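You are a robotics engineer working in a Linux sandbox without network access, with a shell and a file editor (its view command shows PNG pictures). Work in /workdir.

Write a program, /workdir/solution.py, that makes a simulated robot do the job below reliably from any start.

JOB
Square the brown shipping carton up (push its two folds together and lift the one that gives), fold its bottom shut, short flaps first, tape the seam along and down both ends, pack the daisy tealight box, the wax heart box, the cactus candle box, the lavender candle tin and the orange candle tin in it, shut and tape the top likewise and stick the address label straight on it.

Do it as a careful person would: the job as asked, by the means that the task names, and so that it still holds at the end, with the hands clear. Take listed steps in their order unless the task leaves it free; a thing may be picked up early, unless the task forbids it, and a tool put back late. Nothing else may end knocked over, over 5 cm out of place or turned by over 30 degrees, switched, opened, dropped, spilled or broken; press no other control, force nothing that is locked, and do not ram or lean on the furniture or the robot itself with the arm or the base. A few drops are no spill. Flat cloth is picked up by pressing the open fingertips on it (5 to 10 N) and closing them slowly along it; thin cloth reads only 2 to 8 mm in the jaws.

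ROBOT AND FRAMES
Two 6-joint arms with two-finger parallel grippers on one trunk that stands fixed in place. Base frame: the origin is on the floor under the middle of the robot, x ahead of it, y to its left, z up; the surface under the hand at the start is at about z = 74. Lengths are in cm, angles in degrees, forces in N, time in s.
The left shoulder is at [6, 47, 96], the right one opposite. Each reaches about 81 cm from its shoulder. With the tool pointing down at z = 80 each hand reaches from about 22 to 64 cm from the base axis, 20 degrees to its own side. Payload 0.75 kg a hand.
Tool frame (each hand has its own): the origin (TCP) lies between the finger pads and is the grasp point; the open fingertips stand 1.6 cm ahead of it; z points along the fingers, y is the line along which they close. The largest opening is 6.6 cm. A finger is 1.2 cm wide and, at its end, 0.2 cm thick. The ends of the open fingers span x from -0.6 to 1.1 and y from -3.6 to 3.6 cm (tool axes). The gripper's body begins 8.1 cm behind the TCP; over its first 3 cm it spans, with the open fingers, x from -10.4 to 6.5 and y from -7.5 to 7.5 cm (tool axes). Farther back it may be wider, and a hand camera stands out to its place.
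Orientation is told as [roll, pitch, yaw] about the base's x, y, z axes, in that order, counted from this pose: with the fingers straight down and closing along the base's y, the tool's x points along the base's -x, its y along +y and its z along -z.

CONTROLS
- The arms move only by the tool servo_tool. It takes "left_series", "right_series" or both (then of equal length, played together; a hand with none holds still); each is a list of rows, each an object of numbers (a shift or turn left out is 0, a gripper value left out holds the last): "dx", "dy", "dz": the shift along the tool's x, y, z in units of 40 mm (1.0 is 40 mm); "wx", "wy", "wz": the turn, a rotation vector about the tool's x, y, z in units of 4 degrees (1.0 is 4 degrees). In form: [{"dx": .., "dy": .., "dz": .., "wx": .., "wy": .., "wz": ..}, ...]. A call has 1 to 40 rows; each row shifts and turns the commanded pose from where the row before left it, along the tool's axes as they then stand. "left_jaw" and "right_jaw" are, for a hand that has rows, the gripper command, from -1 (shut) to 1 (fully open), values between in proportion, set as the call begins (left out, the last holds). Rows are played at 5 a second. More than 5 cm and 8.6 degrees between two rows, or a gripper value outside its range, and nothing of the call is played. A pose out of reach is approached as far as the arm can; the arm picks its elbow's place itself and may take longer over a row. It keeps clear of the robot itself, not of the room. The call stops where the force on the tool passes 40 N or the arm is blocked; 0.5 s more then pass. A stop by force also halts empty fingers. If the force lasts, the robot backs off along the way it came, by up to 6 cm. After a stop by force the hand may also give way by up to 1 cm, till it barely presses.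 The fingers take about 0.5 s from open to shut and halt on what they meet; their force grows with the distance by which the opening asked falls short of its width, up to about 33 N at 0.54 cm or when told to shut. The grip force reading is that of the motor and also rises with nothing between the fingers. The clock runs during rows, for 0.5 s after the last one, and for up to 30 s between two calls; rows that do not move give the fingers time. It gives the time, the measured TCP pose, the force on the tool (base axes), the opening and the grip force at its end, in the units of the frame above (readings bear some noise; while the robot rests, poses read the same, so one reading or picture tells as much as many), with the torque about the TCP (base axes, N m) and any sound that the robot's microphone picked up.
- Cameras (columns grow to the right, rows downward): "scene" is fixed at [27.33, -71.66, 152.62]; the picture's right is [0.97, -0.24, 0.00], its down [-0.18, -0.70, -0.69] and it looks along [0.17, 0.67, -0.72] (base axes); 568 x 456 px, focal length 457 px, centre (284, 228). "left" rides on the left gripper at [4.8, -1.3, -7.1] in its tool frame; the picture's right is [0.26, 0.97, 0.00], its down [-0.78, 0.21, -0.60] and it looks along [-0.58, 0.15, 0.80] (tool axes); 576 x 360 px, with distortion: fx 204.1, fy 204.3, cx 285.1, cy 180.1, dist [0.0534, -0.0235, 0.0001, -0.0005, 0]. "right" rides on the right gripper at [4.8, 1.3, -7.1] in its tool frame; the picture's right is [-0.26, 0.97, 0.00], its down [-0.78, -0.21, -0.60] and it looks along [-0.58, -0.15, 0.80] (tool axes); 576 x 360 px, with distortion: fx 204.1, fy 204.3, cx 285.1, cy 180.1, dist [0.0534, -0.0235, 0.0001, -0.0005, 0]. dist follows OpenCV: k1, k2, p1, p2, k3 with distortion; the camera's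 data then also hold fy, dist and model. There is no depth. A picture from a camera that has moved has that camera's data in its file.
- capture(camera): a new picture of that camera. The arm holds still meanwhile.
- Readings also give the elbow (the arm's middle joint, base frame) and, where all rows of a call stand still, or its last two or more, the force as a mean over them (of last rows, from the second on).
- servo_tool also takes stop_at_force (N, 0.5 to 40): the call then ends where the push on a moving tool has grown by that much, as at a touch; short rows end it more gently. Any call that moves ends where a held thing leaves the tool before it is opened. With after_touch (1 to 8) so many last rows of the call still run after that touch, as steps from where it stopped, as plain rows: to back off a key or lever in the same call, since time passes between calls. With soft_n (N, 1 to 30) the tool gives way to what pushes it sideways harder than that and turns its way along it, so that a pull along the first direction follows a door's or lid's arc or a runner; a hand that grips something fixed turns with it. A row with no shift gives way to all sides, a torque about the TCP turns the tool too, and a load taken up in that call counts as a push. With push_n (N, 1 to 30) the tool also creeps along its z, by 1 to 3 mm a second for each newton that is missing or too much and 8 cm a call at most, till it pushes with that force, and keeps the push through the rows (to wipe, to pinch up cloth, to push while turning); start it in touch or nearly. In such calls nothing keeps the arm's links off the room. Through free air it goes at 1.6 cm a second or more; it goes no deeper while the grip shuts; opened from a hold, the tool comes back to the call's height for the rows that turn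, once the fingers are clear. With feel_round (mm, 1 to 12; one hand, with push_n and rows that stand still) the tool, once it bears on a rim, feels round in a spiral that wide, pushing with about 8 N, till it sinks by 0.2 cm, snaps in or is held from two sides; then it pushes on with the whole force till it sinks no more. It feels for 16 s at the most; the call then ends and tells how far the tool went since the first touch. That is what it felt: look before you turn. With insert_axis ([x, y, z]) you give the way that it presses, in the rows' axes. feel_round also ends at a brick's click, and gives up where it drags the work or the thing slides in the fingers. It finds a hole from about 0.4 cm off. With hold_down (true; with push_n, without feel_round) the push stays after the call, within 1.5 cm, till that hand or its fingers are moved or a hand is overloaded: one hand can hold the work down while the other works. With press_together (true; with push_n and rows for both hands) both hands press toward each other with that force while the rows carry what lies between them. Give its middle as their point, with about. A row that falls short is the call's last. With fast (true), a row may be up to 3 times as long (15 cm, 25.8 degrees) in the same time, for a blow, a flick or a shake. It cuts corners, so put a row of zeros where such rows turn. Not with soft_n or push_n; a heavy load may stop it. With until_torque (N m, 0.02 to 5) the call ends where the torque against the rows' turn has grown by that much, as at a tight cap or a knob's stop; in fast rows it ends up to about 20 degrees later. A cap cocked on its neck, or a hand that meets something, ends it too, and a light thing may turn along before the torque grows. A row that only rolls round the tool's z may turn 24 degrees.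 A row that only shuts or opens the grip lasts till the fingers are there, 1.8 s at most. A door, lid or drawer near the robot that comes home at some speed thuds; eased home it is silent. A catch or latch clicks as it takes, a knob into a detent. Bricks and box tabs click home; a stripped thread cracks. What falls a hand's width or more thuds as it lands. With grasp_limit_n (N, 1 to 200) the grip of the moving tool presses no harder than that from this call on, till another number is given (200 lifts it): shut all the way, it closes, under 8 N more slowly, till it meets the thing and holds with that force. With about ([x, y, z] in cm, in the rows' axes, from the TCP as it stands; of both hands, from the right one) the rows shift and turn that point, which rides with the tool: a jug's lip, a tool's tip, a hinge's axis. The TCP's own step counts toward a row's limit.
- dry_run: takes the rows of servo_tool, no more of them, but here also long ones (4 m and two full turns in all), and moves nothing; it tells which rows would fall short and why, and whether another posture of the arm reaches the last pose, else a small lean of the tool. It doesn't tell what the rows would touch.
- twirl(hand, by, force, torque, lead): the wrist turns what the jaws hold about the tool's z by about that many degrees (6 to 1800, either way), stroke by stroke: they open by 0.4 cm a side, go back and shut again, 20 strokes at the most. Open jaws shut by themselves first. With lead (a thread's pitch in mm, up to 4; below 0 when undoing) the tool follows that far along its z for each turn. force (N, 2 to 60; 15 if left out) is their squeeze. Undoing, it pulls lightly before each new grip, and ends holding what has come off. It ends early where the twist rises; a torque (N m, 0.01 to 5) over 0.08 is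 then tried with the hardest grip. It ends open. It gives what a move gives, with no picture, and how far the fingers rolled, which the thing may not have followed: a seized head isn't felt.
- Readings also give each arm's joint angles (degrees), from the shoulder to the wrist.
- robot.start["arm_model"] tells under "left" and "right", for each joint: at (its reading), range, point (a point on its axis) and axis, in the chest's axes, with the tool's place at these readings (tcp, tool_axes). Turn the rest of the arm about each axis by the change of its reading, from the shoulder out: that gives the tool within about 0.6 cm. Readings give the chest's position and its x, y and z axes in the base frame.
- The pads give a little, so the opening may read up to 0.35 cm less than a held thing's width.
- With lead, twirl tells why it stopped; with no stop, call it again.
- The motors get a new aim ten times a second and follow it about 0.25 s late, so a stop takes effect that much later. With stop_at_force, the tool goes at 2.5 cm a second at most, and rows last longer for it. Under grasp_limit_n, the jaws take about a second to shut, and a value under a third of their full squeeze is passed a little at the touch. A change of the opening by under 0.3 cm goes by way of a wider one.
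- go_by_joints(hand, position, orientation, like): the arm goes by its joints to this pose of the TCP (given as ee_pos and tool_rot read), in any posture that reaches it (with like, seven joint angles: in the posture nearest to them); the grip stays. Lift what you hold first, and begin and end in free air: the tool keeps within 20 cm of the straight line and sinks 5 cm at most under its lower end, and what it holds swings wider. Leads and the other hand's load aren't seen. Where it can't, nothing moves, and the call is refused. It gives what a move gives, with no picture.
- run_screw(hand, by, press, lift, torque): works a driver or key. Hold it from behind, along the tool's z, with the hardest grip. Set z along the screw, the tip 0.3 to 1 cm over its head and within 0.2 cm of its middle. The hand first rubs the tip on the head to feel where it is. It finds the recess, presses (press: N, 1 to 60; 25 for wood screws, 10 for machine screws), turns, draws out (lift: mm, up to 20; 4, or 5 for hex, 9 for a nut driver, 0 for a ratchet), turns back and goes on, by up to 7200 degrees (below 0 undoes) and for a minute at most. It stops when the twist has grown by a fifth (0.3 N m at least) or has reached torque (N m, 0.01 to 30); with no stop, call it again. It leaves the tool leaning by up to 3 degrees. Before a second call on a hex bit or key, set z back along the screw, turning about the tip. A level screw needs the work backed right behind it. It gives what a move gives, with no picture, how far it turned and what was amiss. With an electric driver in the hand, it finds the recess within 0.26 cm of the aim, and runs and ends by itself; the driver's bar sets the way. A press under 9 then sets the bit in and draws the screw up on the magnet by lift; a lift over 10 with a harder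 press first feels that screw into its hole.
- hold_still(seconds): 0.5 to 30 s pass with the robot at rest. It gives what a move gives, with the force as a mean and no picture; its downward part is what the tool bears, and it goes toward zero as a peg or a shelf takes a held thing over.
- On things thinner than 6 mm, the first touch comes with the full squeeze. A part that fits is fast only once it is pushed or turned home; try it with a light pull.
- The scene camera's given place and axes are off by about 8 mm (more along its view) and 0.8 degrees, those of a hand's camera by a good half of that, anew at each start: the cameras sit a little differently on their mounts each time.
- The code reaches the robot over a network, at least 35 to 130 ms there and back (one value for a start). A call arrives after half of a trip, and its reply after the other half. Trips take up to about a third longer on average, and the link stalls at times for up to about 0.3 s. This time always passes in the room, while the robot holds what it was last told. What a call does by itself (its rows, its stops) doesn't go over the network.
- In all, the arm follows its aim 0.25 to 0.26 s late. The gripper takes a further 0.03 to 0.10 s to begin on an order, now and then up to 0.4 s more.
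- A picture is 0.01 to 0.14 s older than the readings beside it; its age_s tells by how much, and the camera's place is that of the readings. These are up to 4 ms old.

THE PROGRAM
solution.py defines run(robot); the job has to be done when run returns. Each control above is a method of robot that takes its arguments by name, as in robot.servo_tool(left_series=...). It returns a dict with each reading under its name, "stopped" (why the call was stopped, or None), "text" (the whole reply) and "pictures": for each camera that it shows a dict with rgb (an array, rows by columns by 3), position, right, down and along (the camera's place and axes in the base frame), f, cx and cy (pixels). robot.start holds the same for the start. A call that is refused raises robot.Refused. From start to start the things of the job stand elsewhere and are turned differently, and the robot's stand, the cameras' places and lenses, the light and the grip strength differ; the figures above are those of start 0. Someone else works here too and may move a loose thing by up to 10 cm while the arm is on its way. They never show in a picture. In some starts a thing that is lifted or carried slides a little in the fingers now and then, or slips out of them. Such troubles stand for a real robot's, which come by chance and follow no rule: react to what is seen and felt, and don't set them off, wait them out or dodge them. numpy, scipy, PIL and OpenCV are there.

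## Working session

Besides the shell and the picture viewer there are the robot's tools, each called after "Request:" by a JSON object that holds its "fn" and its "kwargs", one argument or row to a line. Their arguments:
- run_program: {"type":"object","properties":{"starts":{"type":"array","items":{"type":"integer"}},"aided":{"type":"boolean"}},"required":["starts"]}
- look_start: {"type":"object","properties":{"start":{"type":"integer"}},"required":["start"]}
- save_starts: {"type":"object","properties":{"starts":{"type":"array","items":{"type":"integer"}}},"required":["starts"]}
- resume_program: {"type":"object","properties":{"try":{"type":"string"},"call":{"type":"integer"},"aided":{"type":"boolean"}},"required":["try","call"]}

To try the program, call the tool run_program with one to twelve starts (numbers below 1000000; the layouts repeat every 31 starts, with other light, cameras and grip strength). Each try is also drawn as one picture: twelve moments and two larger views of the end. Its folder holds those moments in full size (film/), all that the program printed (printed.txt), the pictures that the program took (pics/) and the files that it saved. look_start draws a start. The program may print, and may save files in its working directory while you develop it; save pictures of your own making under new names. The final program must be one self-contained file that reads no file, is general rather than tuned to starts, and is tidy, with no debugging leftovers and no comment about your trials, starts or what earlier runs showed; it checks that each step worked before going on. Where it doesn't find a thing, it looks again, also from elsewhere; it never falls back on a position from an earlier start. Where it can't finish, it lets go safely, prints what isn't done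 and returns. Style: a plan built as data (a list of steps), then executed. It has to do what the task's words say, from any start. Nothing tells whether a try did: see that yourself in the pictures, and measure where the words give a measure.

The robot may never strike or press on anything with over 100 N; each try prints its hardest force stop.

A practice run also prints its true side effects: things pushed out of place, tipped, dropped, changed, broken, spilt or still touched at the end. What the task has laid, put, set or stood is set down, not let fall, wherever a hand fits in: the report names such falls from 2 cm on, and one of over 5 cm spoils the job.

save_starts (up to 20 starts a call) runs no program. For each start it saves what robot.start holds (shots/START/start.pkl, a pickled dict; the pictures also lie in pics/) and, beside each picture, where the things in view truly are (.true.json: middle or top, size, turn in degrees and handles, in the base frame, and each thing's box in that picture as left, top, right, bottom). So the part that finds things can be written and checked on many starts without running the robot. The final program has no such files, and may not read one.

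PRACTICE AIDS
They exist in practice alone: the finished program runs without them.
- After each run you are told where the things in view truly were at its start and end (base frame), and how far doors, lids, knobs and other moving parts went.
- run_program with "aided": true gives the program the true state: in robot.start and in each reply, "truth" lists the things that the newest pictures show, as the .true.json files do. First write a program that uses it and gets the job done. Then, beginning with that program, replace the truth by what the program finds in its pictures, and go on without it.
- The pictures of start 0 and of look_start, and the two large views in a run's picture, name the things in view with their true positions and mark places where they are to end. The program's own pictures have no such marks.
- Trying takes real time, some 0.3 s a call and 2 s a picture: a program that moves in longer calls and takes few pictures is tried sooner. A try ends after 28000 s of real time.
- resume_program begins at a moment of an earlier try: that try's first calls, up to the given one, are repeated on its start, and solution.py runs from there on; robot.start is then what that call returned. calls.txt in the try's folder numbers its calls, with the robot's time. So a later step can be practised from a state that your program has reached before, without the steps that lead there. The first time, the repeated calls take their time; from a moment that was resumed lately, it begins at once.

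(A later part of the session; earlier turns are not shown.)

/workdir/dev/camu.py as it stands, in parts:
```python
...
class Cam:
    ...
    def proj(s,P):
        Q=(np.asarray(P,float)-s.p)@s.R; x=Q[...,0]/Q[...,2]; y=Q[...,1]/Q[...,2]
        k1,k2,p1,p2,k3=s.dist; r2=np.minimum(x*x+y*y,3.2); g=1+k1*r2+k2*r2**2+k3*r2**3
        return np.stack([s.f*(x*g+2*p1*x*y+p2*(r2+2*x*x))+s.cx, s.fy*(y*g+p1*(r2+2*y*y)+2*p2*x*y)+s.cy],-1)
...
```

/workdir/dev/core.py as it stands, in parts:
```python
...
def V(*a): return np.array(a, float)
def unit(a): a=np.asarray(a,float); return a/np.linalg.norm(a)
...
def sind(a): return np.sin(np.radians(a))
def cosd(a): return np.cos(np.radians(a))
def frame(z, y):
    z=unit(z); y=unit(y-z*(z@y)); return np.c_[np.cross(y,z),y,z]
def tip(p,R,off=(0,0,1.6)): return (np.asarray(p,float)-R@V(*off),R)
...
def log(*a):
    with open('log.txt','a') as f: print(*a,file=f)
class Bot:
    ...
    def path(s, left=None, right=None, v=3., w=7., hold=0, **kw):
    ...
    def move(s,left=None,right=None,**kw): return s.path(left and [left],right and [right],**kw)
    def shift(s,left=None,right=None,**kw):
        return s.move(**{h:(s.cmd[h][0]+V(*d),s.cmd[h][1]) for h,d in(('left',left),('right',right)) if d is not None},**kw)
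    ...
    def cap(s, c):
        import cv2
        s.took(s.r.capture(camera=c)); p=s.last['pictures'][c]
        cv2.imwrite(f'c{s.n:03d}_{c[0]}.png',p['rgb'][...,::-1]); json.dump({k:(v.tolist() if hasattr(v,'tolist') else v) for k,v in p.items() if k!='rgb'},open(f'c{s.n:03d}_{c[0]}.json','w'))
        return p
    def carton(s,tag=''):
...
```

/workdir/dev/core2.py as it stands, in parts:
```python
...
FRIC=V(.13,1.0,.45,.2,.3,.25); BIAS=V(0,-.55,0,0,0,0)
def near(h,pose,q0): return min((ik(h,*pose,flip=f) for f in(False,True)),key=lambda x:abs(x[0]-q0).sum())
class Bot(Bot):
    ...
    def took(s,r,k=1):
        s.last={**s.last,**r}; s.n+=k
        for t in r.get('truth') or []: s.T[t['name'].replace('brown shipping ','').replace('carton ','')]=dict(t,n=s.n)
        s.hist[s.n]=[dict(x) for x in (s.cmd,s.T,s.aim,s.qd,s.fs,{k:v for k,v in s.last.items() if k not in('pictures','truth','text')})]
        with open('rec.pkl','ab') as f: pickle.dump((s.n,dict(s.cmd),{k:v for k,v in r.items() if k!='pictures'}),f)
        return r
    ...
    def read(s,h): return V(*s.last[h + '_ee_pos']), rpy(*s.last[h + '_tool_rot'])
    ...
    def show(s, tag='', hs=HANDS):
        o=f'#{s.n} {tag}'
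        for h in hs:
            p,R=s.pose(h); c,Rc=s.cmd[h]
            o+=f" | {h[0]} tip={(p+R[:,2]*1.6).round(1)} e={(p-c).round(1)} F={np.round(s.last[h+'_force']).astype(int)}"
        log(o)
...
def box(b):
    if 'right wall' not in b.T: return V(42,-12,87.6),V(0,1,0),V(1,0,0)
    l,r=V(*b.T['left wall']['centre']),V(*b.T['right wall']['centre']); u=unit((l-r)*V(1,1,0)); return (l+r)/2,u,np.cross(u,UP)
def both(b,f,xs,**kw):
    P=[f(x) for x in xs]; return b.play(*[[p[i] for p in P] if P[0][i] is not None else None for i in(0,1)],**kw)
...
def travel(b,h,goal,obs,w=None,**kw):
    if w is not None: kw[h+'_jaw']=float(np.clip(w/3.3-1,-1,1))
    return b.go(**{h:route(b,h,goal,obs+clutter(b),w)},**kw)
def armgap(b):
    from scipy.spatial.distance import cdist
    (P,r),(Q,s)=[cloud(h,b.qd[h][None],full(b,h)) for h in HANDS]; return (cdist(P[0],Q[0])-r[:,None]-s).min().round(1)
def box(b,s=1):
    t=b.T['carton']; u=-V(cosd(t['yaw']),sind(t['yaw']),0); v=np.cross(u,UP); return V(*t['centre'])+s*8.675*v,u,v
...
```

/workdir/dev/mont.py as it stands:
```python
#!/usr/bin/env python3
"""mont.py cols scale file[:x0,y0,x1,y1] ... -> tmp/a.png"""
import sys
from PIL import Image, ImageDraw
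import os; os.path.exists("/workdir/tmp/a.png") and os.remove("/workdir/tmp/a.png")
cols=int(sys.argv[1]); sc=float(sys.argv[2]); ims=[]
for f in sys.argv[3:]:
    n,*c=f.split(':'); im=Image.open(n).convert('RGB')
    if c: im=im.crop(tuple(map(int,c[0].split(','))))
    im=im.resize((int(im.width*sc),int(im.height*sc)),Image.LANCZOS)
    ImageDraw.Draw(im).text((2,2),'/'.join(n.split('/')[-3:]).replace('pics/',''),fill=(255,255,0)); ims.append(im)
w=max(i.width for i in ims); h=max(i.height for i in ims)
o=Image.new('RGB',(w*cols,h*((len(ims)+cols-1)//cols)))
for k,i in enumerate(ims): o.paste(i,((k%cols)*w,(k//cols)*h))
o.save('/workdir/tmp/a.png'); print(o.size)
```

View /workdir/tmp/a.png

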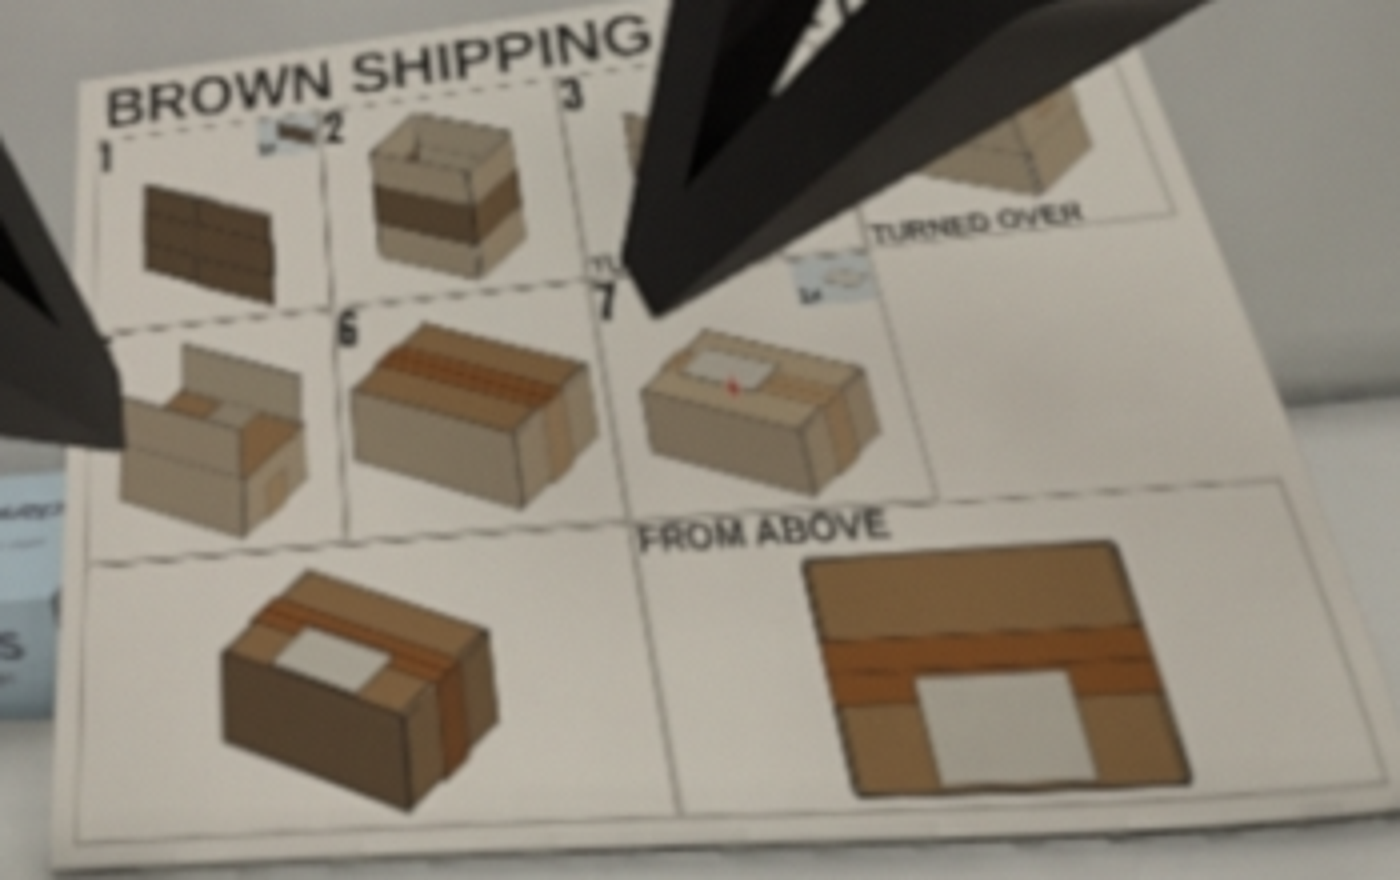

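```bash
cd /workdir; cat > tmp/top.py <<'E'
import sys,pickle,numpy as np,cv2
sys.path.insert(0,'dev'); from camu import *
ims=[]
for s in range(31):
    p=pickle.load(open(f'shots/{s}/start.pkl','rb'))['pictures']['scene']; c=Cam(p)
    k=2.6
    Y,X=np.meshgrid(np.arange(40,-75,-1/k),np.arange(95,10,-1/k))
    u=c.proj(np.stack([X,Y,X*0+74],-1)).astype(np.float32)-.5
    im=cv2.remap(p['rgb'][...,::-1].copy(),u[...,0],u[...,1],cv2.INTER_LINEAR)
    for x in(20,40,60,80):
        for y in(20,0,-20,-40,-60): cv2.circle(im,(int((40-y)*k),int((95-x)*k)),2 if (x,y)!=(40,-20) else 4,(255,0,0),-1)
    cv2.putText(im,str(s),(3,18),0,.7,(0,255,255),2); ims.append(im)
while len(ims)%6: ims.append(ims[0]*0)
cv2.imwrite('tmp/a.png',np.vstack([np.hstack(ims[i:i+6]) for i in range(0,len(ims),6)]))
E
python3 tmp/top.py
```

```text
(no output)
```

View /workdir/tmp/a.png

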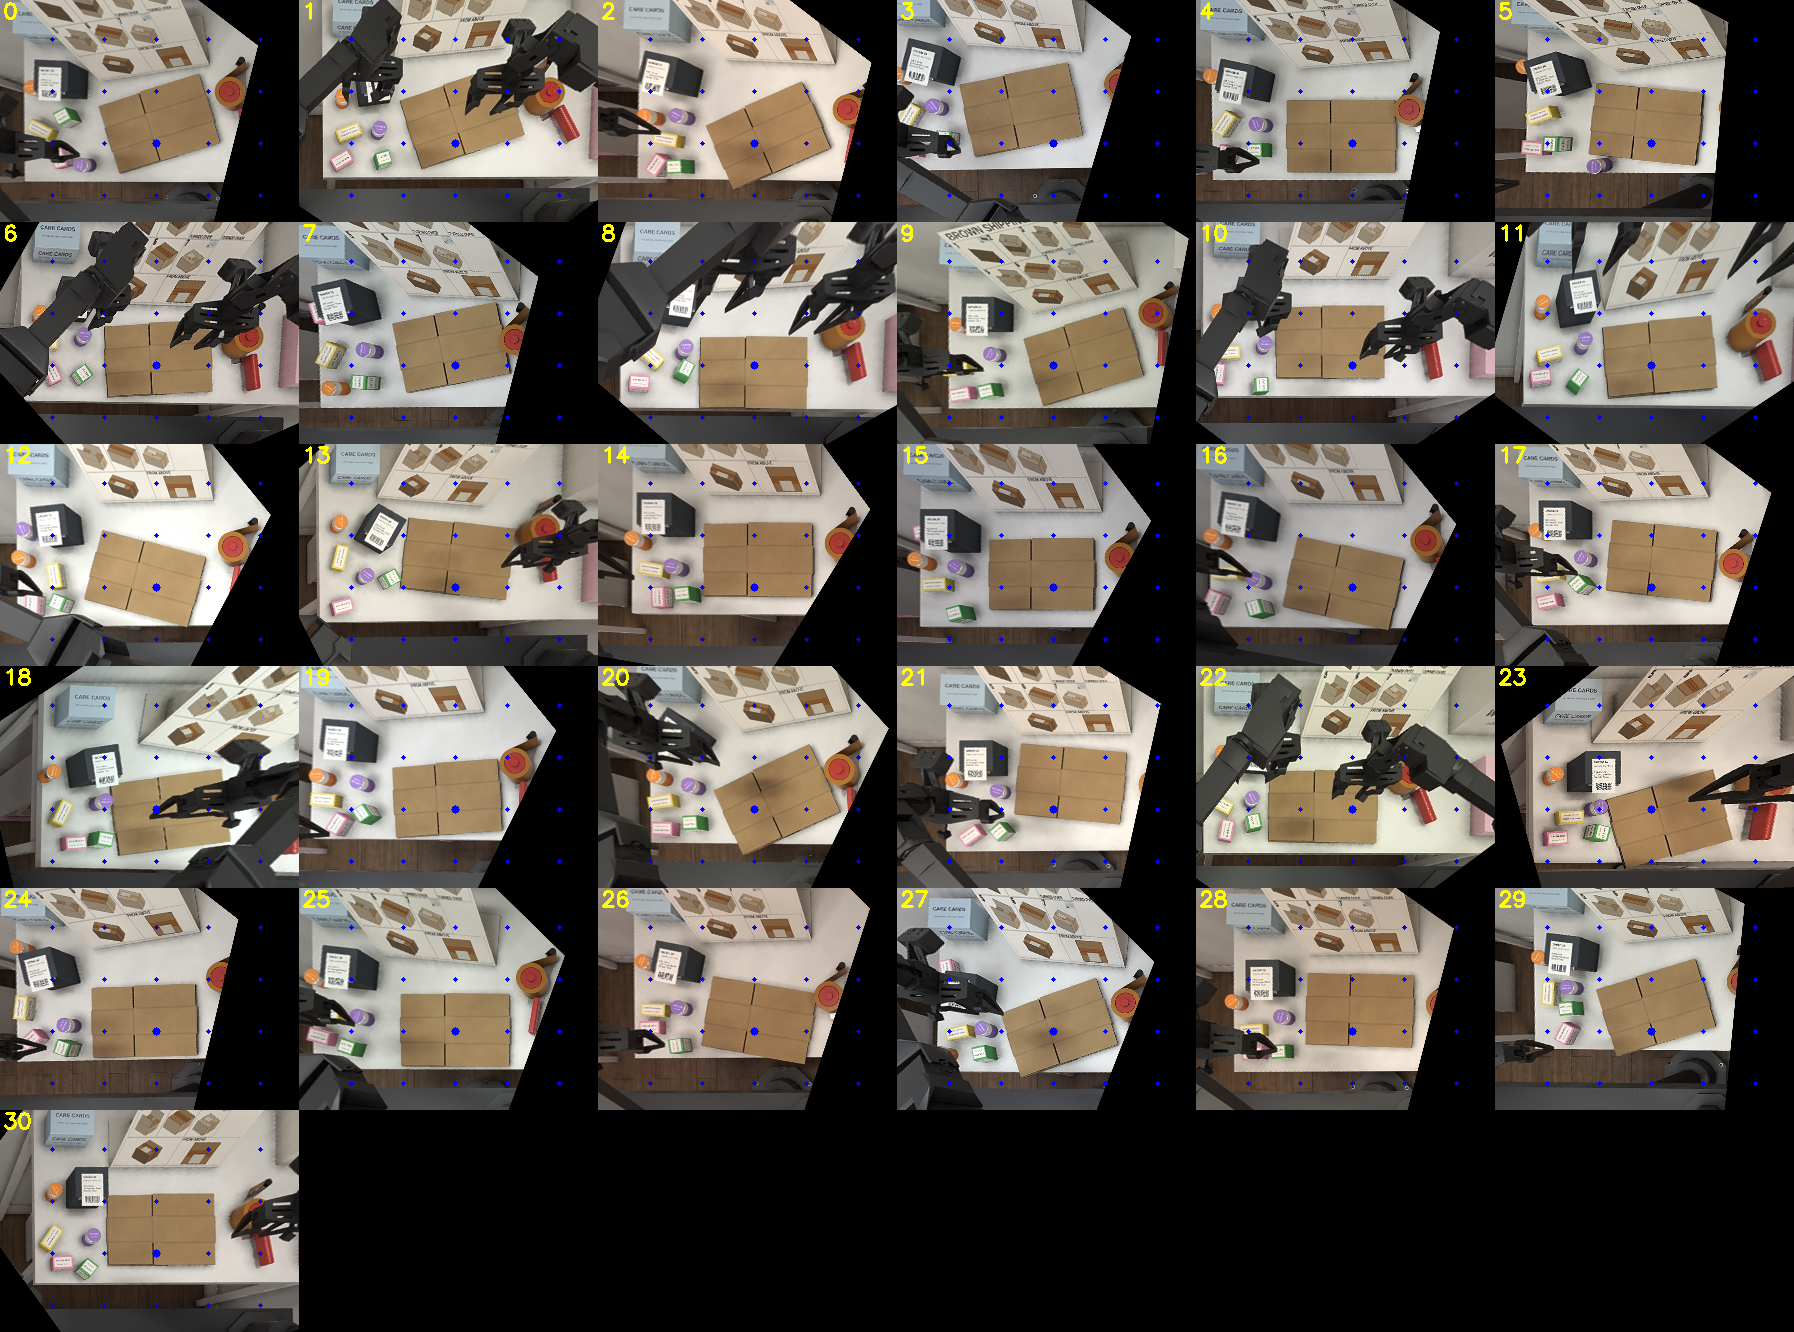

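```bash
cd /workdir
cat > tmp/fr.py <<'E'
import sys,pickle,glob,numpy as np
exec(open('dev/core.py').read()); exec(open('dev/core2.py').read())
for run in ['012_start11','012_start25','032_start11','032_start25','018_start11']:
    H=pickle.load(open(f'runs/{run}/cmds.pkl','rb'))
    print(run)
    for n in sorted(H)[:(30 if '032' in run else 4)]:
        cmd,T,aim,qd,fs,last=H[n]
        for h in (HANDS if '032' not in run else ['right']):
            q=np.delete(V(*last[h+'_joint angles']),2); qa=near(h,aim[h],q)[0]
            print(n,h[0],q.round().astype(int),(qa-q).round(2),fs[h].round(1),last[h+'_grip_width'])
E
python3 tmp/fr.py
```

```text
012_start11
0 l [41  8 85  0 88 40] [-0.   -0.28  0.   -0.   -0.   -0.  ] [0. 0. 0. 0. 0. 0.] 6.6
0 r [52 18 67  0 96 52] [ 0.   -0.27 -0.   -0.    0.    0.  ] [0. 0. 0. 0. 0. 0.] 6.59
1 l [  45   34   86   30   41 -150] [ 0.21  0.24  0.28  0.39 -0.04 -0.36] [ 1.  1.  1.  1. -1. -1.] 0.4
1 r [  8  17 108  -2  57 -91] [-0.27 -1.38  0.19 -0.88  0.14 -0.08] [-1. -1.  1. -1. -1. -1.] 5.28
2 l [  45   45   87   39   32 -161] [ 0.21  0.37  0.08  0.89 -0.44 -0.76] [ 1.   1.   0.1  1.  -1.  -1. ] 0.4
2 r [  8  29 111  -2  43 -92] [-0.17  0.36  0.49 -0.98 -0.3   0.42] [-1.  1.  1. -1. -1. -1.] 5.28
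3 l [  45   45   87   39   31 -162] [ 0.11  0.65 -0.07  1.16 -0.3  -0.78] [ 1.   1.  -0.2  1.  -1.  -1. ] 0.41
3 r [  8  30 111  -2  42 -92] [-0.17  0.2   0.49 -0.98 -0.14  0.42] [-1.  1.  1. -1. -1. -1.] 5.31
012_start25
0 l [43 16 83  0 82 43] [ 0.   -0.28 -0.   -0.    0.    0.  ] [0. 0. 0. 0. 0. 0.] 6.58
0 r [53 23 68  0 90 53] [ 0.   -0.27 -0.    0.    0.    0.  ] [0. 0. 0. 0. 0. 0.] 6.65
1 l [18  0 80  3 92 -3] [ 0.26 -1.32 -0.57 -0.17  0.23  0.14] [-1. -1. -1.  1.  1. -1.] 6.58
1 r [53 23 68  0 90 53] [ 0.   -0.27 -0.1   0.    0.1   0.  ] [0. 0. 0. 0. 0. 0.] 6.65
2 l [ 70  38  47 -24  70 -52] [ 0.03 -0.35 -0.01  0.72 -0.4   0.18] [ 1.  1. -1. -1. -1. -1.] 6.58
2 r [ 41  20 118 118   4  86] [-0.38 -1.62  0.49  0.33  0.01 -0.31] [-1. -1.  1.  1. -1.  1.] 0.0
3 l [ 70  38  47 -24  70 -52] [ 0.03 -0.35 -0.01  0.72 -0.4   0.18] [ 1.  1. -1. -1. -1. -1.] 6.58
3 r [ 41  20 118 118   4  86] [-0.38 -1.62  0.49  0.33  0.01 -0.31] [-1. -1.  1.  1. -1.  1.] 0.0
032_start11
0 r [52 18 67  0 96 52] [ 0.04 -0.47 -0.13 -0.1   0.    0.34] [0. 0. 0. 0. 0. 0.] 6.59
1 r [-11   2 104  -2  77 -15] [-0.3  -2.14  0.45 -0.68 -0.2  -0.04] [-1. -1.  1. -1. -1. -1.] 6.59
2 r [-11   2 104  -2  77 -15] [-0.3  -2.14  0.45 -0.68 -0.2  -0.04] [-1. -1.  1. -1. -1. -1.] 6.59
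3 r [-12  20 108  -2  55 -34] [-0.38  0.03  0.56 -0.78 -0.68  0.08] [-1.  1.  1. -1. -1. -1.] 5.02
4 r [-12  29 110  -2  44 -35] [-0.28 -0.29  0.85 -0.98 -0.66  0.78] [-1.  1.  1. -1. -1. -1.] 5.02
5 r [-12  30 110  -2  44 -34] [-0.28 -0.39  0.85 -0.88 -0.46  0.38] [-1.  1.  1. -1. -1. -1.] 2.18
6 r [-12  30 110  -2  44 -34] [-0.28 -0.39  0.85 -0.88 -0.56  0.38] [-1.  1.  1. -1. -1. -1.] 2.18
7 r [-13  24 109  -2  52 -35] [-0.08 -3.07 -0.19 -0.98  0.06  0.88] [-1. -1. -1. -1.  1. -1.] 2.18
8 r [-12  16 106  -2  63 -34] [-0.18 -2.68 -0.57 -0.58  0.15  0.48] [-1. -1. -1. -1.  1. -1.] 2.2
9 r [-13  29 110  -2  44 -34] [-0.08 -0.09  0.45 -0.68 -0.36  0.38] [-1.  1.  1. -1. -1. -1.] 2.17
10 r [-12  30 110  -2  44 -35] [-0.18 -0.39  0.45 -0.78 -0.36  0.88] [-1.  1.  1. -1. -1. -1.] 4.99
11 r [-12  21 108  -2  55 -35] [-0.18 -2.97  0.46 -0.88 -0.08  0.88] [-1. -1. -1. -1.  1. -1.] 4.99
12 r [-18  12 123  22  35 -58] [-0.14 -2.62  0.81 -1.12 -0.54  0.99] [-1. -1.  1.  1. -1. -1.] 4.99
13 r [-18  23 125  34  24 -72] [-0.24 -0.41  0.65 -0.74 -0.86  0.64] [-1.  1.  1.  1. -1. -1.] 4.99
14 r [-18  23 125  34  23 -73] [-0.24 -0.51  0.65 -1.24 -0.46  1.04] [-1.  1.  1.  1. -1. -1.] 2.2
15 r [-18  23 125  34  23 -73] [-0.24 -0.51  0.65 -1.24 -0.46  1.04] [-1.  1.  1.  1. -1. -1.] 2.2
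16 r [-18  15 124  24  31 -62] [-0.14 -2.83 -0.53 -1.47  0.13  1.74] [-1. -1. -1. -1.  1.  1.] 2.14
17 r [-18   6 120  16  44 -53] [-0.04 -3.   -0.37 -0.98 -0.08  1.43] [-1. -1. -1. -1.  1.  1.] 2.14
18 r [-18  23 125  34  23 -72] [-0.24 -0.31  0.55 -0.54 -0.46  0.84] [-1.  1.  1.  1. -1. -1.] 2.18
19 r [-18  23 125  33  23 -72] [-0.34 -0.41  0.55 -0.24 -0.46  0.04] [-1.  1.  1.  1. -1. -1.] 4.97
20 r [-18  12 123  22  35 -59] [ 0.06 -2.32 -0.19 -1.62 -0.04  1.69] [-1. -1. -1. -1.  1.  1.] 4.97
21 r [-18  12 124  22  33 -59] [ 0.27 -0.13  0.7  -0.56 -0.92  0.62] [ 1.  1.  1.  1. -1. -1.] 4.97
22 r [-17  24 126  36  22 -74] [-0.43 -0.07  0.46 -0.62 -0.53  0.54] [ 1.  1.  1.  1. -1. -1.] 4.97
23 r [-17  24 126  36  22 -74] [-0.43 -0.27  0.46 -0.72 -0.43  0.14] [ 1.  1.  1.  1. -1. -1.] 2.2
24 r [-17  24 126  36  22 -74] [-0.43 -0.27  0.46 -0.72 -0.43  0.14] [ 1.  1.  1.  1. -1. -1.] 2.2
25 r [-17  16 125  26  30 -63] [-0.23 -2.93 -0.55 -1.59  0.08  1.65] [ 1. -1. -1. -1.  1.  1.] 2.19
26 r [-17   7 121  17  42 -53] [-0.13 -2.79 -0.64 -0.72  0.04  1.34] [ 1. -1. -1. -1.  1.  1.] 2.16
27 r [-17  24 125  35  22 -73] [-0.33 -0.07  0.66  0.58 -1.03 -1.16] [ 1.  1.  1.  1. -1. -1.] 2.18
28 r [-17  24 126  36  22 -74] [-0.43 -0.27  0.56 -0.52 -0.83  0.04] [ 1.  1.  1.  1. -1. -1.] 5.0
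29 r [-17  13 124  22  33 -58] [-0.43 -2.23 -0.   -0.66 -0.12  0.22] [ 1. -1. -1. -1.  1.  1.] 5.0
032_start25
0 r [53 23 68  0 90 53] [-0.   -0.55 -0.15  0.   -0.    0.1 ] [0. 0. 0. 0. 0. 0.] 6.65
1 r [-11   0 106  -4  74 -10] [-0.06 -2.1   0.91 -0.65 -0.42  0.16] [-1. -1.  1. -1. -1. -1.] 6.65
2 r [-11   0 106  -4  74 -10] [-0.06 -2.1   0.91 -0.65 -0.42  0.16] [-1. -1.  1. -1. -1. -1.] 6.65
3 r [ -7  24 101  -4  55   3] [ 0.41 -0.23  0.1  -0.65 -0.77  1.27] [ 1.  1. -1. -1. -1.  1.] 5.01
4 r [ -6  33 103  -4  44   3] [ 0.01  0.05  0.57 -0.65 -0.63  0.77] [ 1.  1.  1. -1. -1.  1.] 5.01
5 r [ -6  33 104  -4  44   4] [ 0.01  0.05  0.47 -0.65 -0.33  0.37] [ 1.  1.  1. -1. -1.  1.] 2.15
6 r [ -6  33 104  -4  44   4] [ 0.01  0.05  0.47 -0.65 -0.33  0.37] [ 1.  1.  1. -1. -1.  1.] 2.15
7 r [ -6  27 103  -4  51   4] [ 0.01 -2.9  -0.86 -0.65  0.45  0.47] [ 1. -1. -1. -1.  1.  1.] 2.18
8 r [-6 20 99 -4 62  4] [ 0.11 -3.07 -0.61 -0.65  0.18  0.47] [ 1. -1. -1. -1.  1.  1.] 2.16
9 r [ -6  33 104  -4  44   4] [ 0.01  0.15  0.47 -0.45 -0.53  0.37] [ 1.  1.  1. -1. -1.  1.] 2.16
10 r [ -6  33 104  -4  44   4] [ 0.01 -0.15  0.37 -0.95 -0.43  0.57] [ 1.  1.  1. -1. -1.  1.] 4.95
11 r [ -6  24 102  -4  54   3] [ 0.01 -2.13 -0.8  -0.75  0.33  0.77] [ 1. -1. -1. -1.  1.  1.] 4.95
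12 r [ -6  15 118  -5  27   5] [ 0.11 -2.2   0.62 -1.07 -0.61  0.8 ] [ 1. -1.  1. -1. -1.  1.] 4.95
13 r [ -5  25 121  -6  15   6] [-0.29  0.34  0.29 -1.59 -0.42  1.19] [ 1.  1.  1. -1. -1.  1.] 4.95
14 r [ -5  25 121  -6  15   6] [-0.29  0.14  0.29 -1.49 -0.32  1.09] [ 1.  1.  1. -1. -1.  1.] 2.19
15 r [ -5  25 121  -6  15   6] [-0.29  0.14  0.29 -1.49 -0.32  0.99] [ 1.  1.  1. -1. -1.  1.] 2.19
16 r [ -6  18 120  -4  24   4] [-0.09 -2.75 -0.65 -1.58 -0.28  1.63] [ 1. -1. -1.  1.  1. -1.] 2.19
17 r [ -6   9 116  -5  36   4] [ 0.11 -2.77 -0.58 -0.92 -0.04  0.99] [ 1. -1. -1.  1.  1. -1.] 2.15
18 r [ -6  25 120  -6  15   6] [-0.09  0.14  0.49 -1.59 -0.72  1.39] [ 1.  1.  1. -1. -1.  1.] 2.17
19 r [ -6  25 120  -5  15   5] [-0.09 -0.06  0.39 -2.59 -0.12  2.19] [ 1.  1.  1. -1. -1.  1.] 4.98
20 r [ -6  15 118  -4  27   4] [-0.09 -2.1  -0.18 -1.57 -0.01  1.2 ] [ 1. -1. -1.  1.  1. -1.] 4.98
21 r [ -5  16 118  -6  26   6] [ 0.08  0.15  0.59 -1.36 -0.58  1.27] [ 1.  1. -0. -1. -1.  1.] 4.98
22 r [ -5  26 120  -6  14   7] [-0.22  0.    0.57 -2.03 -0.43  1.64] [ 1.  1.  1. -1. -1.  1.] 4.98
23 r [ -5  26 120  -6  14   8] [-0.22 -0.1   0.57 -2.03 -0.23  1.44] [ 1.  1.  1. -1. -1.  1.] 2.21
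24 r [ -5  26 120  -6  14   8] [-0.22 -0.1   0.57 -2.03 -0.33  1.44] [ 1.  1.  1. -1. -1.  1.] 2.21
25 r [ -5  20 120  -5  22   6] [-0.22 -3.04 -0.31 -1.46 -0.12  1.5 ] [ 1. -1. -1.  1.  1. -1.] 2.21
26 r [ -5  10 116  -5  35   5] [ 0.08 -2.72 -0.59 -0.96 -0.28  1.19] [ 1. -1. -1.  1.  1. -1.] 2.2
27 r [ -5  26 120  -6  14   7] [-0.02  0.    0.67 -2.13 -0.93  1.84] [ 1.  1.  1. -1. -1.  1.] 2.17
28 r [ -5  26 120  -7  14   8] [-0.02 -0.2   0.67 -1.43 -0.83  1.14] [ 1.  1.  1. -1. -1.  1.] 4.96
29 r [ -5  16 119  -5  26   5] [-0.02 -2.45 -0.14 -1.66  0.22  1.67] [ 1. -1. -1.  1.  1. -1.] 4.96
018_start11
0 l [41  8 85  0 88 40] [ 0.05 -0.47 -0.13 -0.1   0.    0.15] [0. 0. 0. 0. 0. 0.] 6.6
0 r [52 18 67  0 96 52] [ 0.04 -0.47 -0.13 -0.1   0.    0.34] [0. 0. 0. 0. 0. 0.] 6.59
1 l [ 44  34  90  43  38 116] [ 0.13  0.04  0.43  0.56 -0.52 -0.17] [ 1.  1.  1.  1. -1.  1.] 0.4
1 r [  8  17 108  -2  57 -92] [-0.27 -1.38  0.49 -0.68 -0.06  0.32] [-1. -1.  1. -1. -1. -1.] 6.59
2 l [44 45 91 58 30 98] [ 0.13  0.68 -0.51  0.28 -0.57 -0.08] [ 1.  1. -1.  1. -1. -1.] 0.34
2 r [  8  30 111  -2  42 -92] [-0.17  0.19  0.89 -0.58 -0.83  0.42] [-1.  1.  1. -1. -1. -1.] 6.52
3 l [44 45 91 58 30 98] [ 0.13  0.68 -0.51  0.28 -0.57 -0.08] [ 1.  1. -1.  1. -1. -1.] 0.34
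3 r [  8  30 111  -2  42 -92] [-0.17  0.19  0.89 -0.58 -0.83  0.42] [-1.  1.  1. -1. -1. -1.] 6.52
```

```bash
cd /workdir; python3 - <<'E'
import pickle
s=pickle.load(open('shots/11/start.pkl','rb'))
print(s.keys()); print(s['arm_model']['right']); print(s['text'][:1500])
print({k:v for k,v in s['pictures']['left'].items() if k!='rgb'})
E
cat dev/cal3.py; cat runs/032_start25/log.txt | tail -8
```

```text
dict_keys(['stopped', 'text', 'clock', 'left_ee_pos', 'left_tool_rot', 'left_force', 'left_moment', 'left_grip_width', 'left_finger_force', 'left_joint angles', 'left_elbow', 'right_ee_pos', 'right_tool_rot', 'right_force', 'right_moment', 'right_grip_width', 'right_finger_force', 'right_joint angles', 'right_elbow', 'chest position', 'chest axes', 'pictures', 'arm_model'])
{'at': [52.02, 17.64, 0.0, 67.28, 0.1, 95.67, 51.75], 'range': [[-175.0, 175.0], [-104.0, 70.0], [0.0, 0.0], [2.0, 178.0], [-175.0, 175.0], [-105.0, 126.0], [-175.0, 175.0]], 'point': [[6.0, -47.0, -4.81], [6.0, -47.0, 0.0], [6.0, -47.0, 0.0], [15.09, -35.36, 26.78], [27.35, -19.66, 28.55], [33.48, -11.81, 29.44], [33.4, -11.88, 18.96]], 'axis': [[0.0, 0.0, 1.0], [-0.7882, 0.6154, 0.0], [0.0, 0.0, 0.0], [-0.7882, 0.6154, 0.0], [0.613, 0.7851, 0.0884], [-0.7883, 0.6153, 0.0017], [-0.0078, -0.0072, -0.9999]], 'slides': [False, False, False, False, False, False, False], 'tcp': [33.33, -11.95, 9.46], 'tool_axes': [[-1.0, -0.0041, 0.007], [-0.0042, 1.0, -0.0072], [-0.007, -0.0072, -1.0]]}
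clock: 0.0
left_ee_pos: [36.09, 21.14, 103.7]
left_tool_rot: [0.3, 0.4, -0.1]
left_force: [0.3, -0.1, -0.4]
left_moment: [0.01, 0.0, 0.0]
left_grip_width: 6.6
left_finger_force: 0.1
left_joint angles: [40.6, 7.7, 0.0, 84.7, 0.1, 88.2, 40.5]
left_elbow: [13.51, 40.61, 124.86]
right_ee_pos: [33.34, -11.94, 105.46]
right_tool_rot: [-0.4, 0.4, 0.3]
right_force: [-0.5, -0.3, -0.2]
right_moment: [0.01, 0.0, -0.02]
right_grip_width: 6.59
right_finger_force: 0.0
right_joint angles: [52.0, 17.6, 0.0, 67.3, 0.1, 95.7, 51.7]
right_elbow: [15.13, -35.02, 122.63]
chest position: [-0.01, -0.01, 96.0]
chest axes: [[1.0, 0.0004, 0.0], [-0.0004, 1.0, 0.0], [0.0, 0.0, 1.0]]
{'position': array([ 31.24,  19.86, 110.81]), 'right': array([-0.2548,  0.9669,  0.0077]), 'down': array([0.7806, 0.2009, 0.5919]), 'along': array([ 0.5708,  0.1568, -0.806 ]), 'f': 204.1, 'cx': 285.1, 'cy': 180.1, 'fy': 204.3, 'dist': array([ 0.0534, -0.0235,  0.0001, -0.0005,  0.    ]), 'model': 'radial', 'age_s': 0.039}
from cal2 import *
for d,vs in out.items():
  for h in HANDS:
    A=[v for v in vs if v['h']==h and v['rms']<.6 and np.abs(v['x'][:3]).max()<3]
    for v in A:
        r=v['rec'][1]; p,R=V(*r[h+'_ee_pos']),rpy(*r[h+'_tool_rot']); v['q']=np.delete(r[h+'_joint angles'],2)
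        v['ct']=R.T@(v['cam'].p-p),R.T@v['cam'].R; v['g']=grav(h,v['q'])
    ct=np.mean([v['ct'][0] for v in A],0); Rt=Rot.from_matrix([v['ct'][1] for v in A]).mean().as_matrix()
    def model(v,x):
        p,R=fk(h,v['q']+x[:6]+x[15:21]*v['g']); c=v['cam'].moved(np.zeros(6)); c.p=p+x[12:15]+R@(ct+x[6:9]); c.R=R@Rot.from_rotvec(np.radians(x[9:12])).as_matrix()@Rt
        return ((c.proj(P[v['ok']]@v['F'].T+v['c'])-v['hit'][v['ok']])*v['nn'][v['ok']]).sum(1)
    r0=recs('/workdir/dev/'+d if not d.startswith('/') and d.startswith('..') else '/workdir/'+d if not d.startswith('/') else d)[0][1]; q0=np.delete(r0[h+'_joint angles'],2)
    for wg in(1e4,.5):
        o=least_squares(lambda x:np.r_[np.concatenate([model(v,x) for v in A]),x[:15]*.5,x[9:12]*2,x[15:]*wg],np.zeros(21),loss='soft_l1'); x=o.x
        print(d,h,round(np.mean(np.abs(o.fun)),3),'off',x[:6],'cam',ct+x[6:9],x[9:12],'base',x[12:15],'g',x[15:],'start err',fk(h,q0+x[:6])[0]+x[12:15]-fk(h,q0)[0])
    E=np.array([fk(h,v['q']+x[:6])[0]+x[12:15]-fk(h,v['q'])[0] for v in A]); print('   err',E.mean(0),E.std(0),'ct',ct, r0['chest position'])
20 4.5 -0.8 [array([ 4.3, -0.5, -0. ]), np.float64(19.5), array([ 3.9, -0.5, -0. ]), np.float64(30.2), array([ 3.6, -0.5,  0. ]), np.float64(42.1)] 2.15 32.3 [ -7.   8. 115.  -1.  37.   3.]
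20 4.5 0 [array([ 4.4,  0.4, -0.1]), np.float64(19.5), array([4.1, 0.2, 0. ]), np.float64(30.4), array([ 3.9,  0.3, -0. ]), np.float64(37.3)] 2.2 32.9 [ -6.   9. 116.  -2.  35.   4.]
20 5.3 1.1 [array([ 5. ,  0.8, -0.1]), np.float64(20.6), array([ 4.8,  0.8, -0.1]), np.float64(29.2), array([4.7, 0.9, 0. ]), np.float64(33.9)] 2.18 32.6 [ -6.  12. 115.  -2.  34.   5.]
  TEXT 40 ["right hand out of reach, approached as far as the arm can: row 1 (row 1: the arm can't take that pose from this posture; short by 0.7 cm and 1.0 degrees)"]
STOP None
#41  | l tip=[ 44.4  46.8 110.7] e=[-0.1  0.1  0.7] F=[2 0 0] | r tip=[ 49.  -52.2  81.4] e=[0. 0. 0.] F=[1 0 4]
#41  t=68.3 carton [39.3, -13.8, 74.2] yaw -90.0 tilt 0  pe gun [53.3, -51.3, 76.9] yaw -7.0 tilt 0 [[43.8, -51.9, 76.9]] | rW [39.3, -34.3, 74.5] 2.0 | bW [39.3, -30.8, 75.2] 178.0 | rB -0 bB 0 rT -0 bT 0
ABORT stopped
```

```bash
cd /workdir; cat > dev/e13.py <<'E'
RESUME=dict(start=11,n0=38,cmds='021_start11')
BIAS=V(0,-.85,.15,0,-.15,0); FRIC=V(.15,1.15,.38,.2,.3,.25)
def axes(psi): u=V(-sind(psi),cosd(psi),0); return u,np.cross(u,UP)
def walls(c,u,v): F=np.c_[u,v,UP]; return [(c-UP*3.7,F,V(12.3,8.8,9.9))]+[(c+s*v*8.65,F,V(12,.2,13.6)) for s in(-1,1)]
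def main(b):
    c,u,v=box(b); psi0=np.degrees(np.arctan2(-u[0],u[1])); log(c,psi0); obs=walls(c,u,v)
    def hold(c,psi,g):
        u,v=axes(psi)
        return tip(c+u*(12.35+g),frame(-UP-1.5*u,-v),(-.1,0,1.6)),tip(c-u*(12.35+g),frame(-UP+1.1*u+.6*v,v-.5*u),(-.1,0,1.6))
    l,r=hold(c,psi0,2)
    travel(b,'left',l,obs,6.6); travel(b,'right',r,obs,.3); b.move(*hold(c,psi0,-.7),v=.4); b.show(); b.carton()
    c1=V(41.5,-15,c[2]); b.move(*hold(c+UP*1.5,psi0,-.7),v=.5)
    both(b,lambda f:hold(c+(c1-c)*f+UP*1.5,psi0+(40-psi0)*f,-.7),np.linspace(0,1,20)); b.show(); b.carton()
    b.move(*hold(c1,40,-.7),v=.4); b.show(); b.carton(); b.move(*hold(c1,40,2.5),v=.4); b.cap('scene'); b.carton()
    c,u,v=box(b)
    if hasattr(b,'mock'): c=c1; u,v=axes(40)
    log(c,u); obs=walls(c,u,v)
    hd=unit(-u-.8*v); RL=frame(-UP+hd*1.0,np.cross(UP,hd)); RR=frame(-UP+.55*v+.3*u,u)
    def long(a,r=7.3,gap=.2):
        d=lambda s:c+UP*5.05+s*v*8.65+r*(UP*cosd(a)-s*v*sind(a))+gap*(s*v*cosd(a)+UP*sind(a))+u*0
        return tip(d(1),RL,(0.3,0,1.6)),tip(d(-1),RR,(0.3,0,1.6))
    RR=frame(-UP+.55*v,u)
    l,r=long(0,7.3,2.5)
    travel(b,'left',l,obs,.3); travel(b,'right',r,obs,6.6); b.move(*long(0,7.3,1),v=1); b.cap('scene'); b.show(); b.carton()
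    for a in range(0,40,8):
        both(b,long,np.r_[np.linspace(a,a+8,4),[a+8]*5*(a>8)]); b.carton(a+8); b.show()
    for a in range(40,90,25):
        both(b,lambda x:long(x,7.3-(x-40)/50),np.linspace(a,a+25,8)); b.carton(a+25); log(armgap(b))
    b.shift(right=-UP*.4); b.show(); b.cap('scene')
    b.move(left=tip(c+UP*6+u*7+v*2.5,RL,(.6,0,1.6)),v=.7); b.carton(); log(armgap(b))
    b.move(left=tip(c+UP*6+u*7.5,RL,(.6,0,1.6)),v=.7,left_jaw=1); b.carton(); log(armgap(b))
    b.move(left=tip(c+UP*4.3+u*7.5,RL,(.6,0,1.6)),v=.4); b.show(); b.carton()
    b.shift(right=UP*6-v*10); b.cap('scene'); b.cap('left'); b.show(); b.carton()
E
dev/mk e13.py
```

```text
[ 41.13 -12.09  87.6 ] 6.0
REACH left 41.73891550193636 [ 59.07  25.95 104.22   0.89  -6.49 179.19] [('main', 'both(b,lambda f:hold(c+(c1-c)*f+UP*1.5,psi0+(40-psi0)*f,-.7),np.linspa'), ('both', 'P=[f(x) for x in xs]; return b.play(*[[p[i] for p in P] if P[0][i] is ')]
```

```bash
cd /workdir; sed -i 's/frame(-UP-1.5\*u,-v)/frame(-UP-.84*u,v)/' dev/e13.py; dev/mk e13.py
```

```text
[ 41.13 -12.09  87.6 ] 6.0
[ 41.5 -15.   87.6] [-0.64  0.77  0.  ]
REACH left 59.86988424837962 [ 45.2   41.44  28.99  10.14  59.64 -47.72] [('main', "travel(b,'left',l,obs,.3); travel(b,'right',r,obs,6.6); b.move(*long(0"), ('travel', 'return b.go(**{h:route(b,h,goal,obs+clutter(b),w)},**kw)')]
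```

```bash
cd /workdir; sed -i 's/+u\*0$/+u*4/; s/-UP+hd\*1.0/-UP+hd*1.0/' dev/e13.py; dev/mk e13.py
```

```text
[ 41.13 -12.09  87.6 ] 6.0
[ 41.5 -15.   87.6] [-0.64  0.77  0.  ]
-1.1
-1.6
0.8
-0.2
mock ok 66
```

Request:
{"fn": "resume_program", "kwargs": {
  "try": "021_start11",
  "call": 38,
  "aided": true
}}

```text
start 11: the program ran to its end; ended at 142 s after 27 calls; force stops 0; side effects: parcel back bottom is still touched; parcel front bottom is still touched; picture: runs/033_start11/film.png
truly, at the start (base frame, cm): brown shipping carton middle [41.7, -11.5, 74.2], turned -84.0 degrees; daisy tealight box middle [42.2, 21.9, 75.2], turned -75.0 degrees; brown shipping carton inside top [37.3, -11.9, 82.8], turned -84.0 degrees; wax heart box middle [33.7, 25.1, 75.3], turned -82.0 degrees; cactus candle box middle [31.8, 11.5, 76.0], turned -38.0 degrees; lavender candle tin middle [46.2, 9.4, 75.9], turned -85.0 degrees; orange candle tin middle [59.5, 24.9, 75.9], turned 122.0 degrees; address label middle [57.1, 12.1, 81.5], turned -80.0 degrees; brown shipping carton left bottom flap middle [32.4, -8.9, 74.9], turned to 0.0 degrees (shut 90.0, open 0.0); brown shipping carton front bottom flap middle [32.4, -12.4, 74.2], turned to 0.0 degrees (shut 90.0, open 0.0); brown shipping carton left wall middle [41.4, -8.0, 74.9], turned to 2.0 degrees (shut 90.0, open 0.0); brown shipping carton back bottom flap middle [34.0, -29.3, 75.2], turned to 0.0 degrees (shut 90.0, open 0.0); brown shipping carton left top flap middle [50.3, -7.1, 74.9], turned to 0.0 degrees (shut 90.0, open 0.0); label feeder middle [59.7, 12.6, 77.7], turned -80.0 degrees; brown shipping carton front top flap middle [51.1, -10.6, 74.2], turned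 to 0.0 degrees (shut 90.0, open 0.0); brown shipping carton back wall middle [43.4, -28.4, 75.2], turned to 178.0 degrees (shut 90.0, open 0.0)
truly, at the end (base frame, cm): brown shipping carton middle [35.1, -21.2, 87.6], turned -48.0 degrees; daisy tealight box middle [42.2, 21.9, 75.2], turned -75.0 degrees; brown shipping carton inside top [41.6, -15.5, 92.1], turned -48.0 degrees; wax heart box middle [33.7, 25.1, 75.3], turned -82.0 degrees; cactus candle box middle [31.8, 11.5, 76.0], turned -38.0 degrees; lavender candle tin middle [46.2, 9.4, 75.9], turned -85.0 degrees; orange candle tin middle [59.5, 24.9, 75.9], turned 122.0 degrees; address label middle [57.1, 12.1, 81.5], turned -80.0 degrees; brown shipping carton left bottom flap middle [36.4, -9.5, 92.3], turned to 90.0 degrees (shut 90.0, open 0.0); brown shipping carton left wall middle [33.5, -6.3, 87.6], turned to 90.2 degrees (shut 90.0, open 0.0); brown shipping carton back bottom flap middle [44.8, -12.5, 92.7], turned to 90.3 degrees (shut 90.0, open 0.0); brown shipping carton front bottom flap middle [38.3, -18.4, 92.7], turned to 90.3 degrees (shut 90.0, open 0.0); brown shipping carton back wall middle [48.1, -9.7, 87.6], turned to 89.8 degrees (shut 90.0, open 0.0); brown shipping carton left top flap middle [33.5, -6.3, 78.6], turned to -0.0 degrees (shut 90.0, open 0.0); brown shipping carton back top flap middle [48.1, -9.6, 78.3], turned to -0.2 degrees (shut 90.0, open 0.0); brown shipping carton front top flap middle [35.5, -20.9, 78.3], turned to 6.0 degrees (shut 90.0, open 0.0)
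truly, parts that move: brown shipping carton left bottom flap turns from 90 (shut) to 0 (open) degrees: 0 at the start, 0 to 135.6 on the way, 90 at the end; brown shipping carton front bottom flap turns from 90 (shut) to 0 (open) degrees: 0 at the start, -0.9 to 90.3 on the way, 90.3 at the end; brown shipping carton left wall turns from 90 (shut) to 0 (open) degrees: 2 at the start, 2 to 133.4 on the way, 90.2 at the end; brown shipping carton back bottom flap turns from 90 (shut) to 0 (open) degrees: 0 at the start, 0 to 90.3 on the way, 90.3 at the end; brown shipping carton left top flap turns from 90 (shut) to 0 (open) degrees: 0 at the start, 0 to 0 on the way, -0 at the end; brown shipping carton front top flap turns from 90 (shut) to 0 (open) degrees: 0 at the start, 0 to 6.2 on the way, 6 at the end; brown shipping carton back wall turns from 90 (shut) to 0 (open) degrees: 178 at the start, 46.6 to 178 on the way, 89.8 at the end; brown shipping carton back top flap turns from 90 (shut) to 0 (open) degrees: 0 at the start, -1.7 to 4.3 on the way, -0.2 at the end
```

```bash
cd /workdir; dev/lg; dev/mont.py 3 1 $(dev/last)c0*.png
```

```text
[ 41.13 -12.09 87.6 ] 6.0
#41 | l tip=[40.3 0.5 86.7] e=[ 0.4 0.9 -0.9] F=[-10 19 1] | r tip=[ 43.1 -24.8 87.7] e=[ 0.7 -1.2 0.1] F=[ -6 -14 3]
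#41 t=93.0 carton [32.8, -12.8, 87.6] yaw -82.0 tilt 90 | lW [39.7, 0.2, 87.6] 87.7 | lB 82 fB -1 bB 0 lT -0 fT 1 bT 0
#43 | l tip=[33.5 -5.6 87.8] e=[-0.4 0.4 -1.2] F=[-10 20 0] | r tip=[ 49.8 -25.2 88.9] e=[ 0.8 -1.4 -0.2] F=[-4 -7 2]
#43 t=99.0 carton [34.6, -20.9, 88.2] yaw -48.0 tilt 90 | lW [33.2, -6.3, 87.6] 87.7 | lB 82 fB -1 bB 0 lT -0 fT 1 bT 0
#44 | l tip=[33.5 -5.7 86.6] e=[-0.4 0.2 -0.9] F=[-5 4 5] | r tip=[ 49.9 -25.2 87.6] e=[ 0.9 -1.3 -0.1] F=[ 7 -8 4]
#44 t=100.4 carton [34.7, -21.0, 87.6] yaw -48.0 tilt 90 | lW [33.2, -6.4, 87.6] 87.7 | lB 82 fB -1 bB -0 lT -0 fT 1 bT 0
#46 t=102.8 carton [34.3, -20.5, 87.6] yaw -48.0 tilt 90 | lW [33.0, -5.9, 87.6] 87.7 | lB 82 rB 82 fB -1 bB -0 lT -0
[ 40.75 -14.7 87.6 ] [-0.67 0.74 -0. ]
#50 | l tip=[45.4 -5.4 98.9] e=[ 0.1 0. -1.2] F=[ 17 -15 2] | r tip=[ 31. -18.1 99.9] e=[-0.1 -0.1 -0.2] F=[-6 -5 -1]
#50 t=120.0 carton [34.3, -20.5, 87.6] yaw -48.0 tilt 90 | lW [33.0, -5.9, 87.6] 87.7 | lB 82 rB 82 fB -1 bB -0 fT 1 bT 0
#51 8 t=121.5 carton [35.0, -20.7, 87.6] yaw -48.0 tilt 90 | lW [33.5, -6.0, 87.6] 88.7 | lB 82 rB 82 fB 8 bB 6 bT 0
#51 | l tip=[44.9 -6.1 99. ] e=[ 1. 0.6 -1.1] F=[ 20 -12 1] | r tip=[ 32.3 -17. 99.9] e=[-0.1 -0.2 -0.1] F=[-8 -9 -2]
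#52 16 t=123.0 carton [35.2, -20.9, 87.6] yaw -48.0 tilt 90 | lW [33.7, -6.0, 87.6] 89.4 | lB 82 rB 82 fB 14 bB 11 bT 0
#52 | l tip=[44.6 -6.4 98.9] e=[ 1.4 1. -1. ] F=[ 19 -10 2] | r tip=[ 33. -16.4 99.7] e=[-0.2 -0.3 -0.2] F=[-11 -8 0]
#53 24 t=125.4 carton [35.6, -20.7, 87.6] yaw -49.0 tilt 90 | lW [34.1, -5.8, 87.6] 89.9 | lB 82 rB 82 fB 18 bB 17 bT 2
#53 | l tip=[44.5 -6.6 98.7] e=[ 2. 1.3 -0.9] F=[19 -8 2] | r tip=[ 33.7 -15.8 99.6] e=[-0.2 -0.4 0. ] F=[-12 -12 0]
#54 32 t=127.9 carton [36.0, -20.4, 87.6] yaw -49.0 tilt 90 | lW [34.6, -5.5, 87.6] 89.9 | lB 83 rB 83 fB 21 bB 20 bT 4
#54 | l tip=[44.8 -6.5 98.6] e=[ 3. 2.1 -0.5] F=[20 -1 1] | r tip=[ 34.4 -15.3 99.5] e=[-0.2 -0.4 0.4] F=[-14 -14 6]
#55 40 t=130.3 carton [36.2, -20.3, 87.6] yaw -49.0 tilt 90 | lW [34.9, -5.4, 87.6] 89.9 | lB 84 rB 84 fB 27 bB 26 bT 4
#55 | l tip=[44.5 -6.9 98.4] e=[ 3.3 2.3 -0.1] F=[13 5 -1] | r tip=[ 35.1 -14.8 99.1] e=[-0.1 -0.5 0.6] F=[-14 -15 8]
#56 65 t=132.6 carton [35.4, -21.0, 87.6] yaw -48.0 tilt 90 | lW [33.8, -6.2, 87.6] 89.6 | lB 88 rB 88 fB 62 bB 63 lT -0
-1.1
#57 90 t=134.9 carton [35.1, -21.3, 87.6] yaw -48.0 tilt 90 | lW [33.5, -6.4, 87.6] 89.7 | lB 90 rB 90 fB 89 bB 90 lT -0 fT 6
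-1.6
#58 | l tip=[ 40.1 -10.5 93.7] e=[ 0.3 -0.1 0.6] F=[2 0 9] | r tip=[ 36.9 -13.1 93.4] e=[ 0.3 -0. 0.8] F=[ 3 2 12]
#60 t=137.5 carton [35.2, -21.2, 87.6] yaw -48.0 tilt 90 | lW [33.6, -6.3, 87.6] 90.0 | lB 90 fB 90 bB 84 lT -0 fT 5 bT -1
0.8
#61 t=138.9 carton [35.2, -21.2, 87.6] yaw -48.0 tilt 90 | lW [33.6, -6.3, 87.6] 90.2 | lB 90 fB 90 bB 81 lT -0 fT 5 bT -2
-0.2
#62 | l tip=[ 36.1 -10. 93.8] e=[ 0.4 -0.4 1.4] F=[ 4 -4 14] | r tip=[ 36.9 -13.1 93.3] e=[ 0.3 -0. 0.7] F=[ 1 1 12]
#62 t=140.5 carton [35.2, -21.2, 87.6] yaw -48.0 tilt 90 | lW [33.6, -6.3, 87.6] 90.2 | lB 90 fB 90 bB 90 lT -0 fT 6 bT -2
#65 | l tip=[ 36. -10.1 93.7] e=[ 0.2 -0.5 1.4] F=[ 2 -2 14] | r tip=[ 29.1 -20.1 98.9] e=[-0. -0.3 0.3] F=[6 6 1]
#65 t=141.9 carton [35.1, -21.2, 87.6] yaw -48.0 tilt 90 | lW [33.5, -6.3, 87.6] 90.2 | lB 90 fB 90 bB 90 lT -0 fT 6 bT -0
(1728, 912)
```

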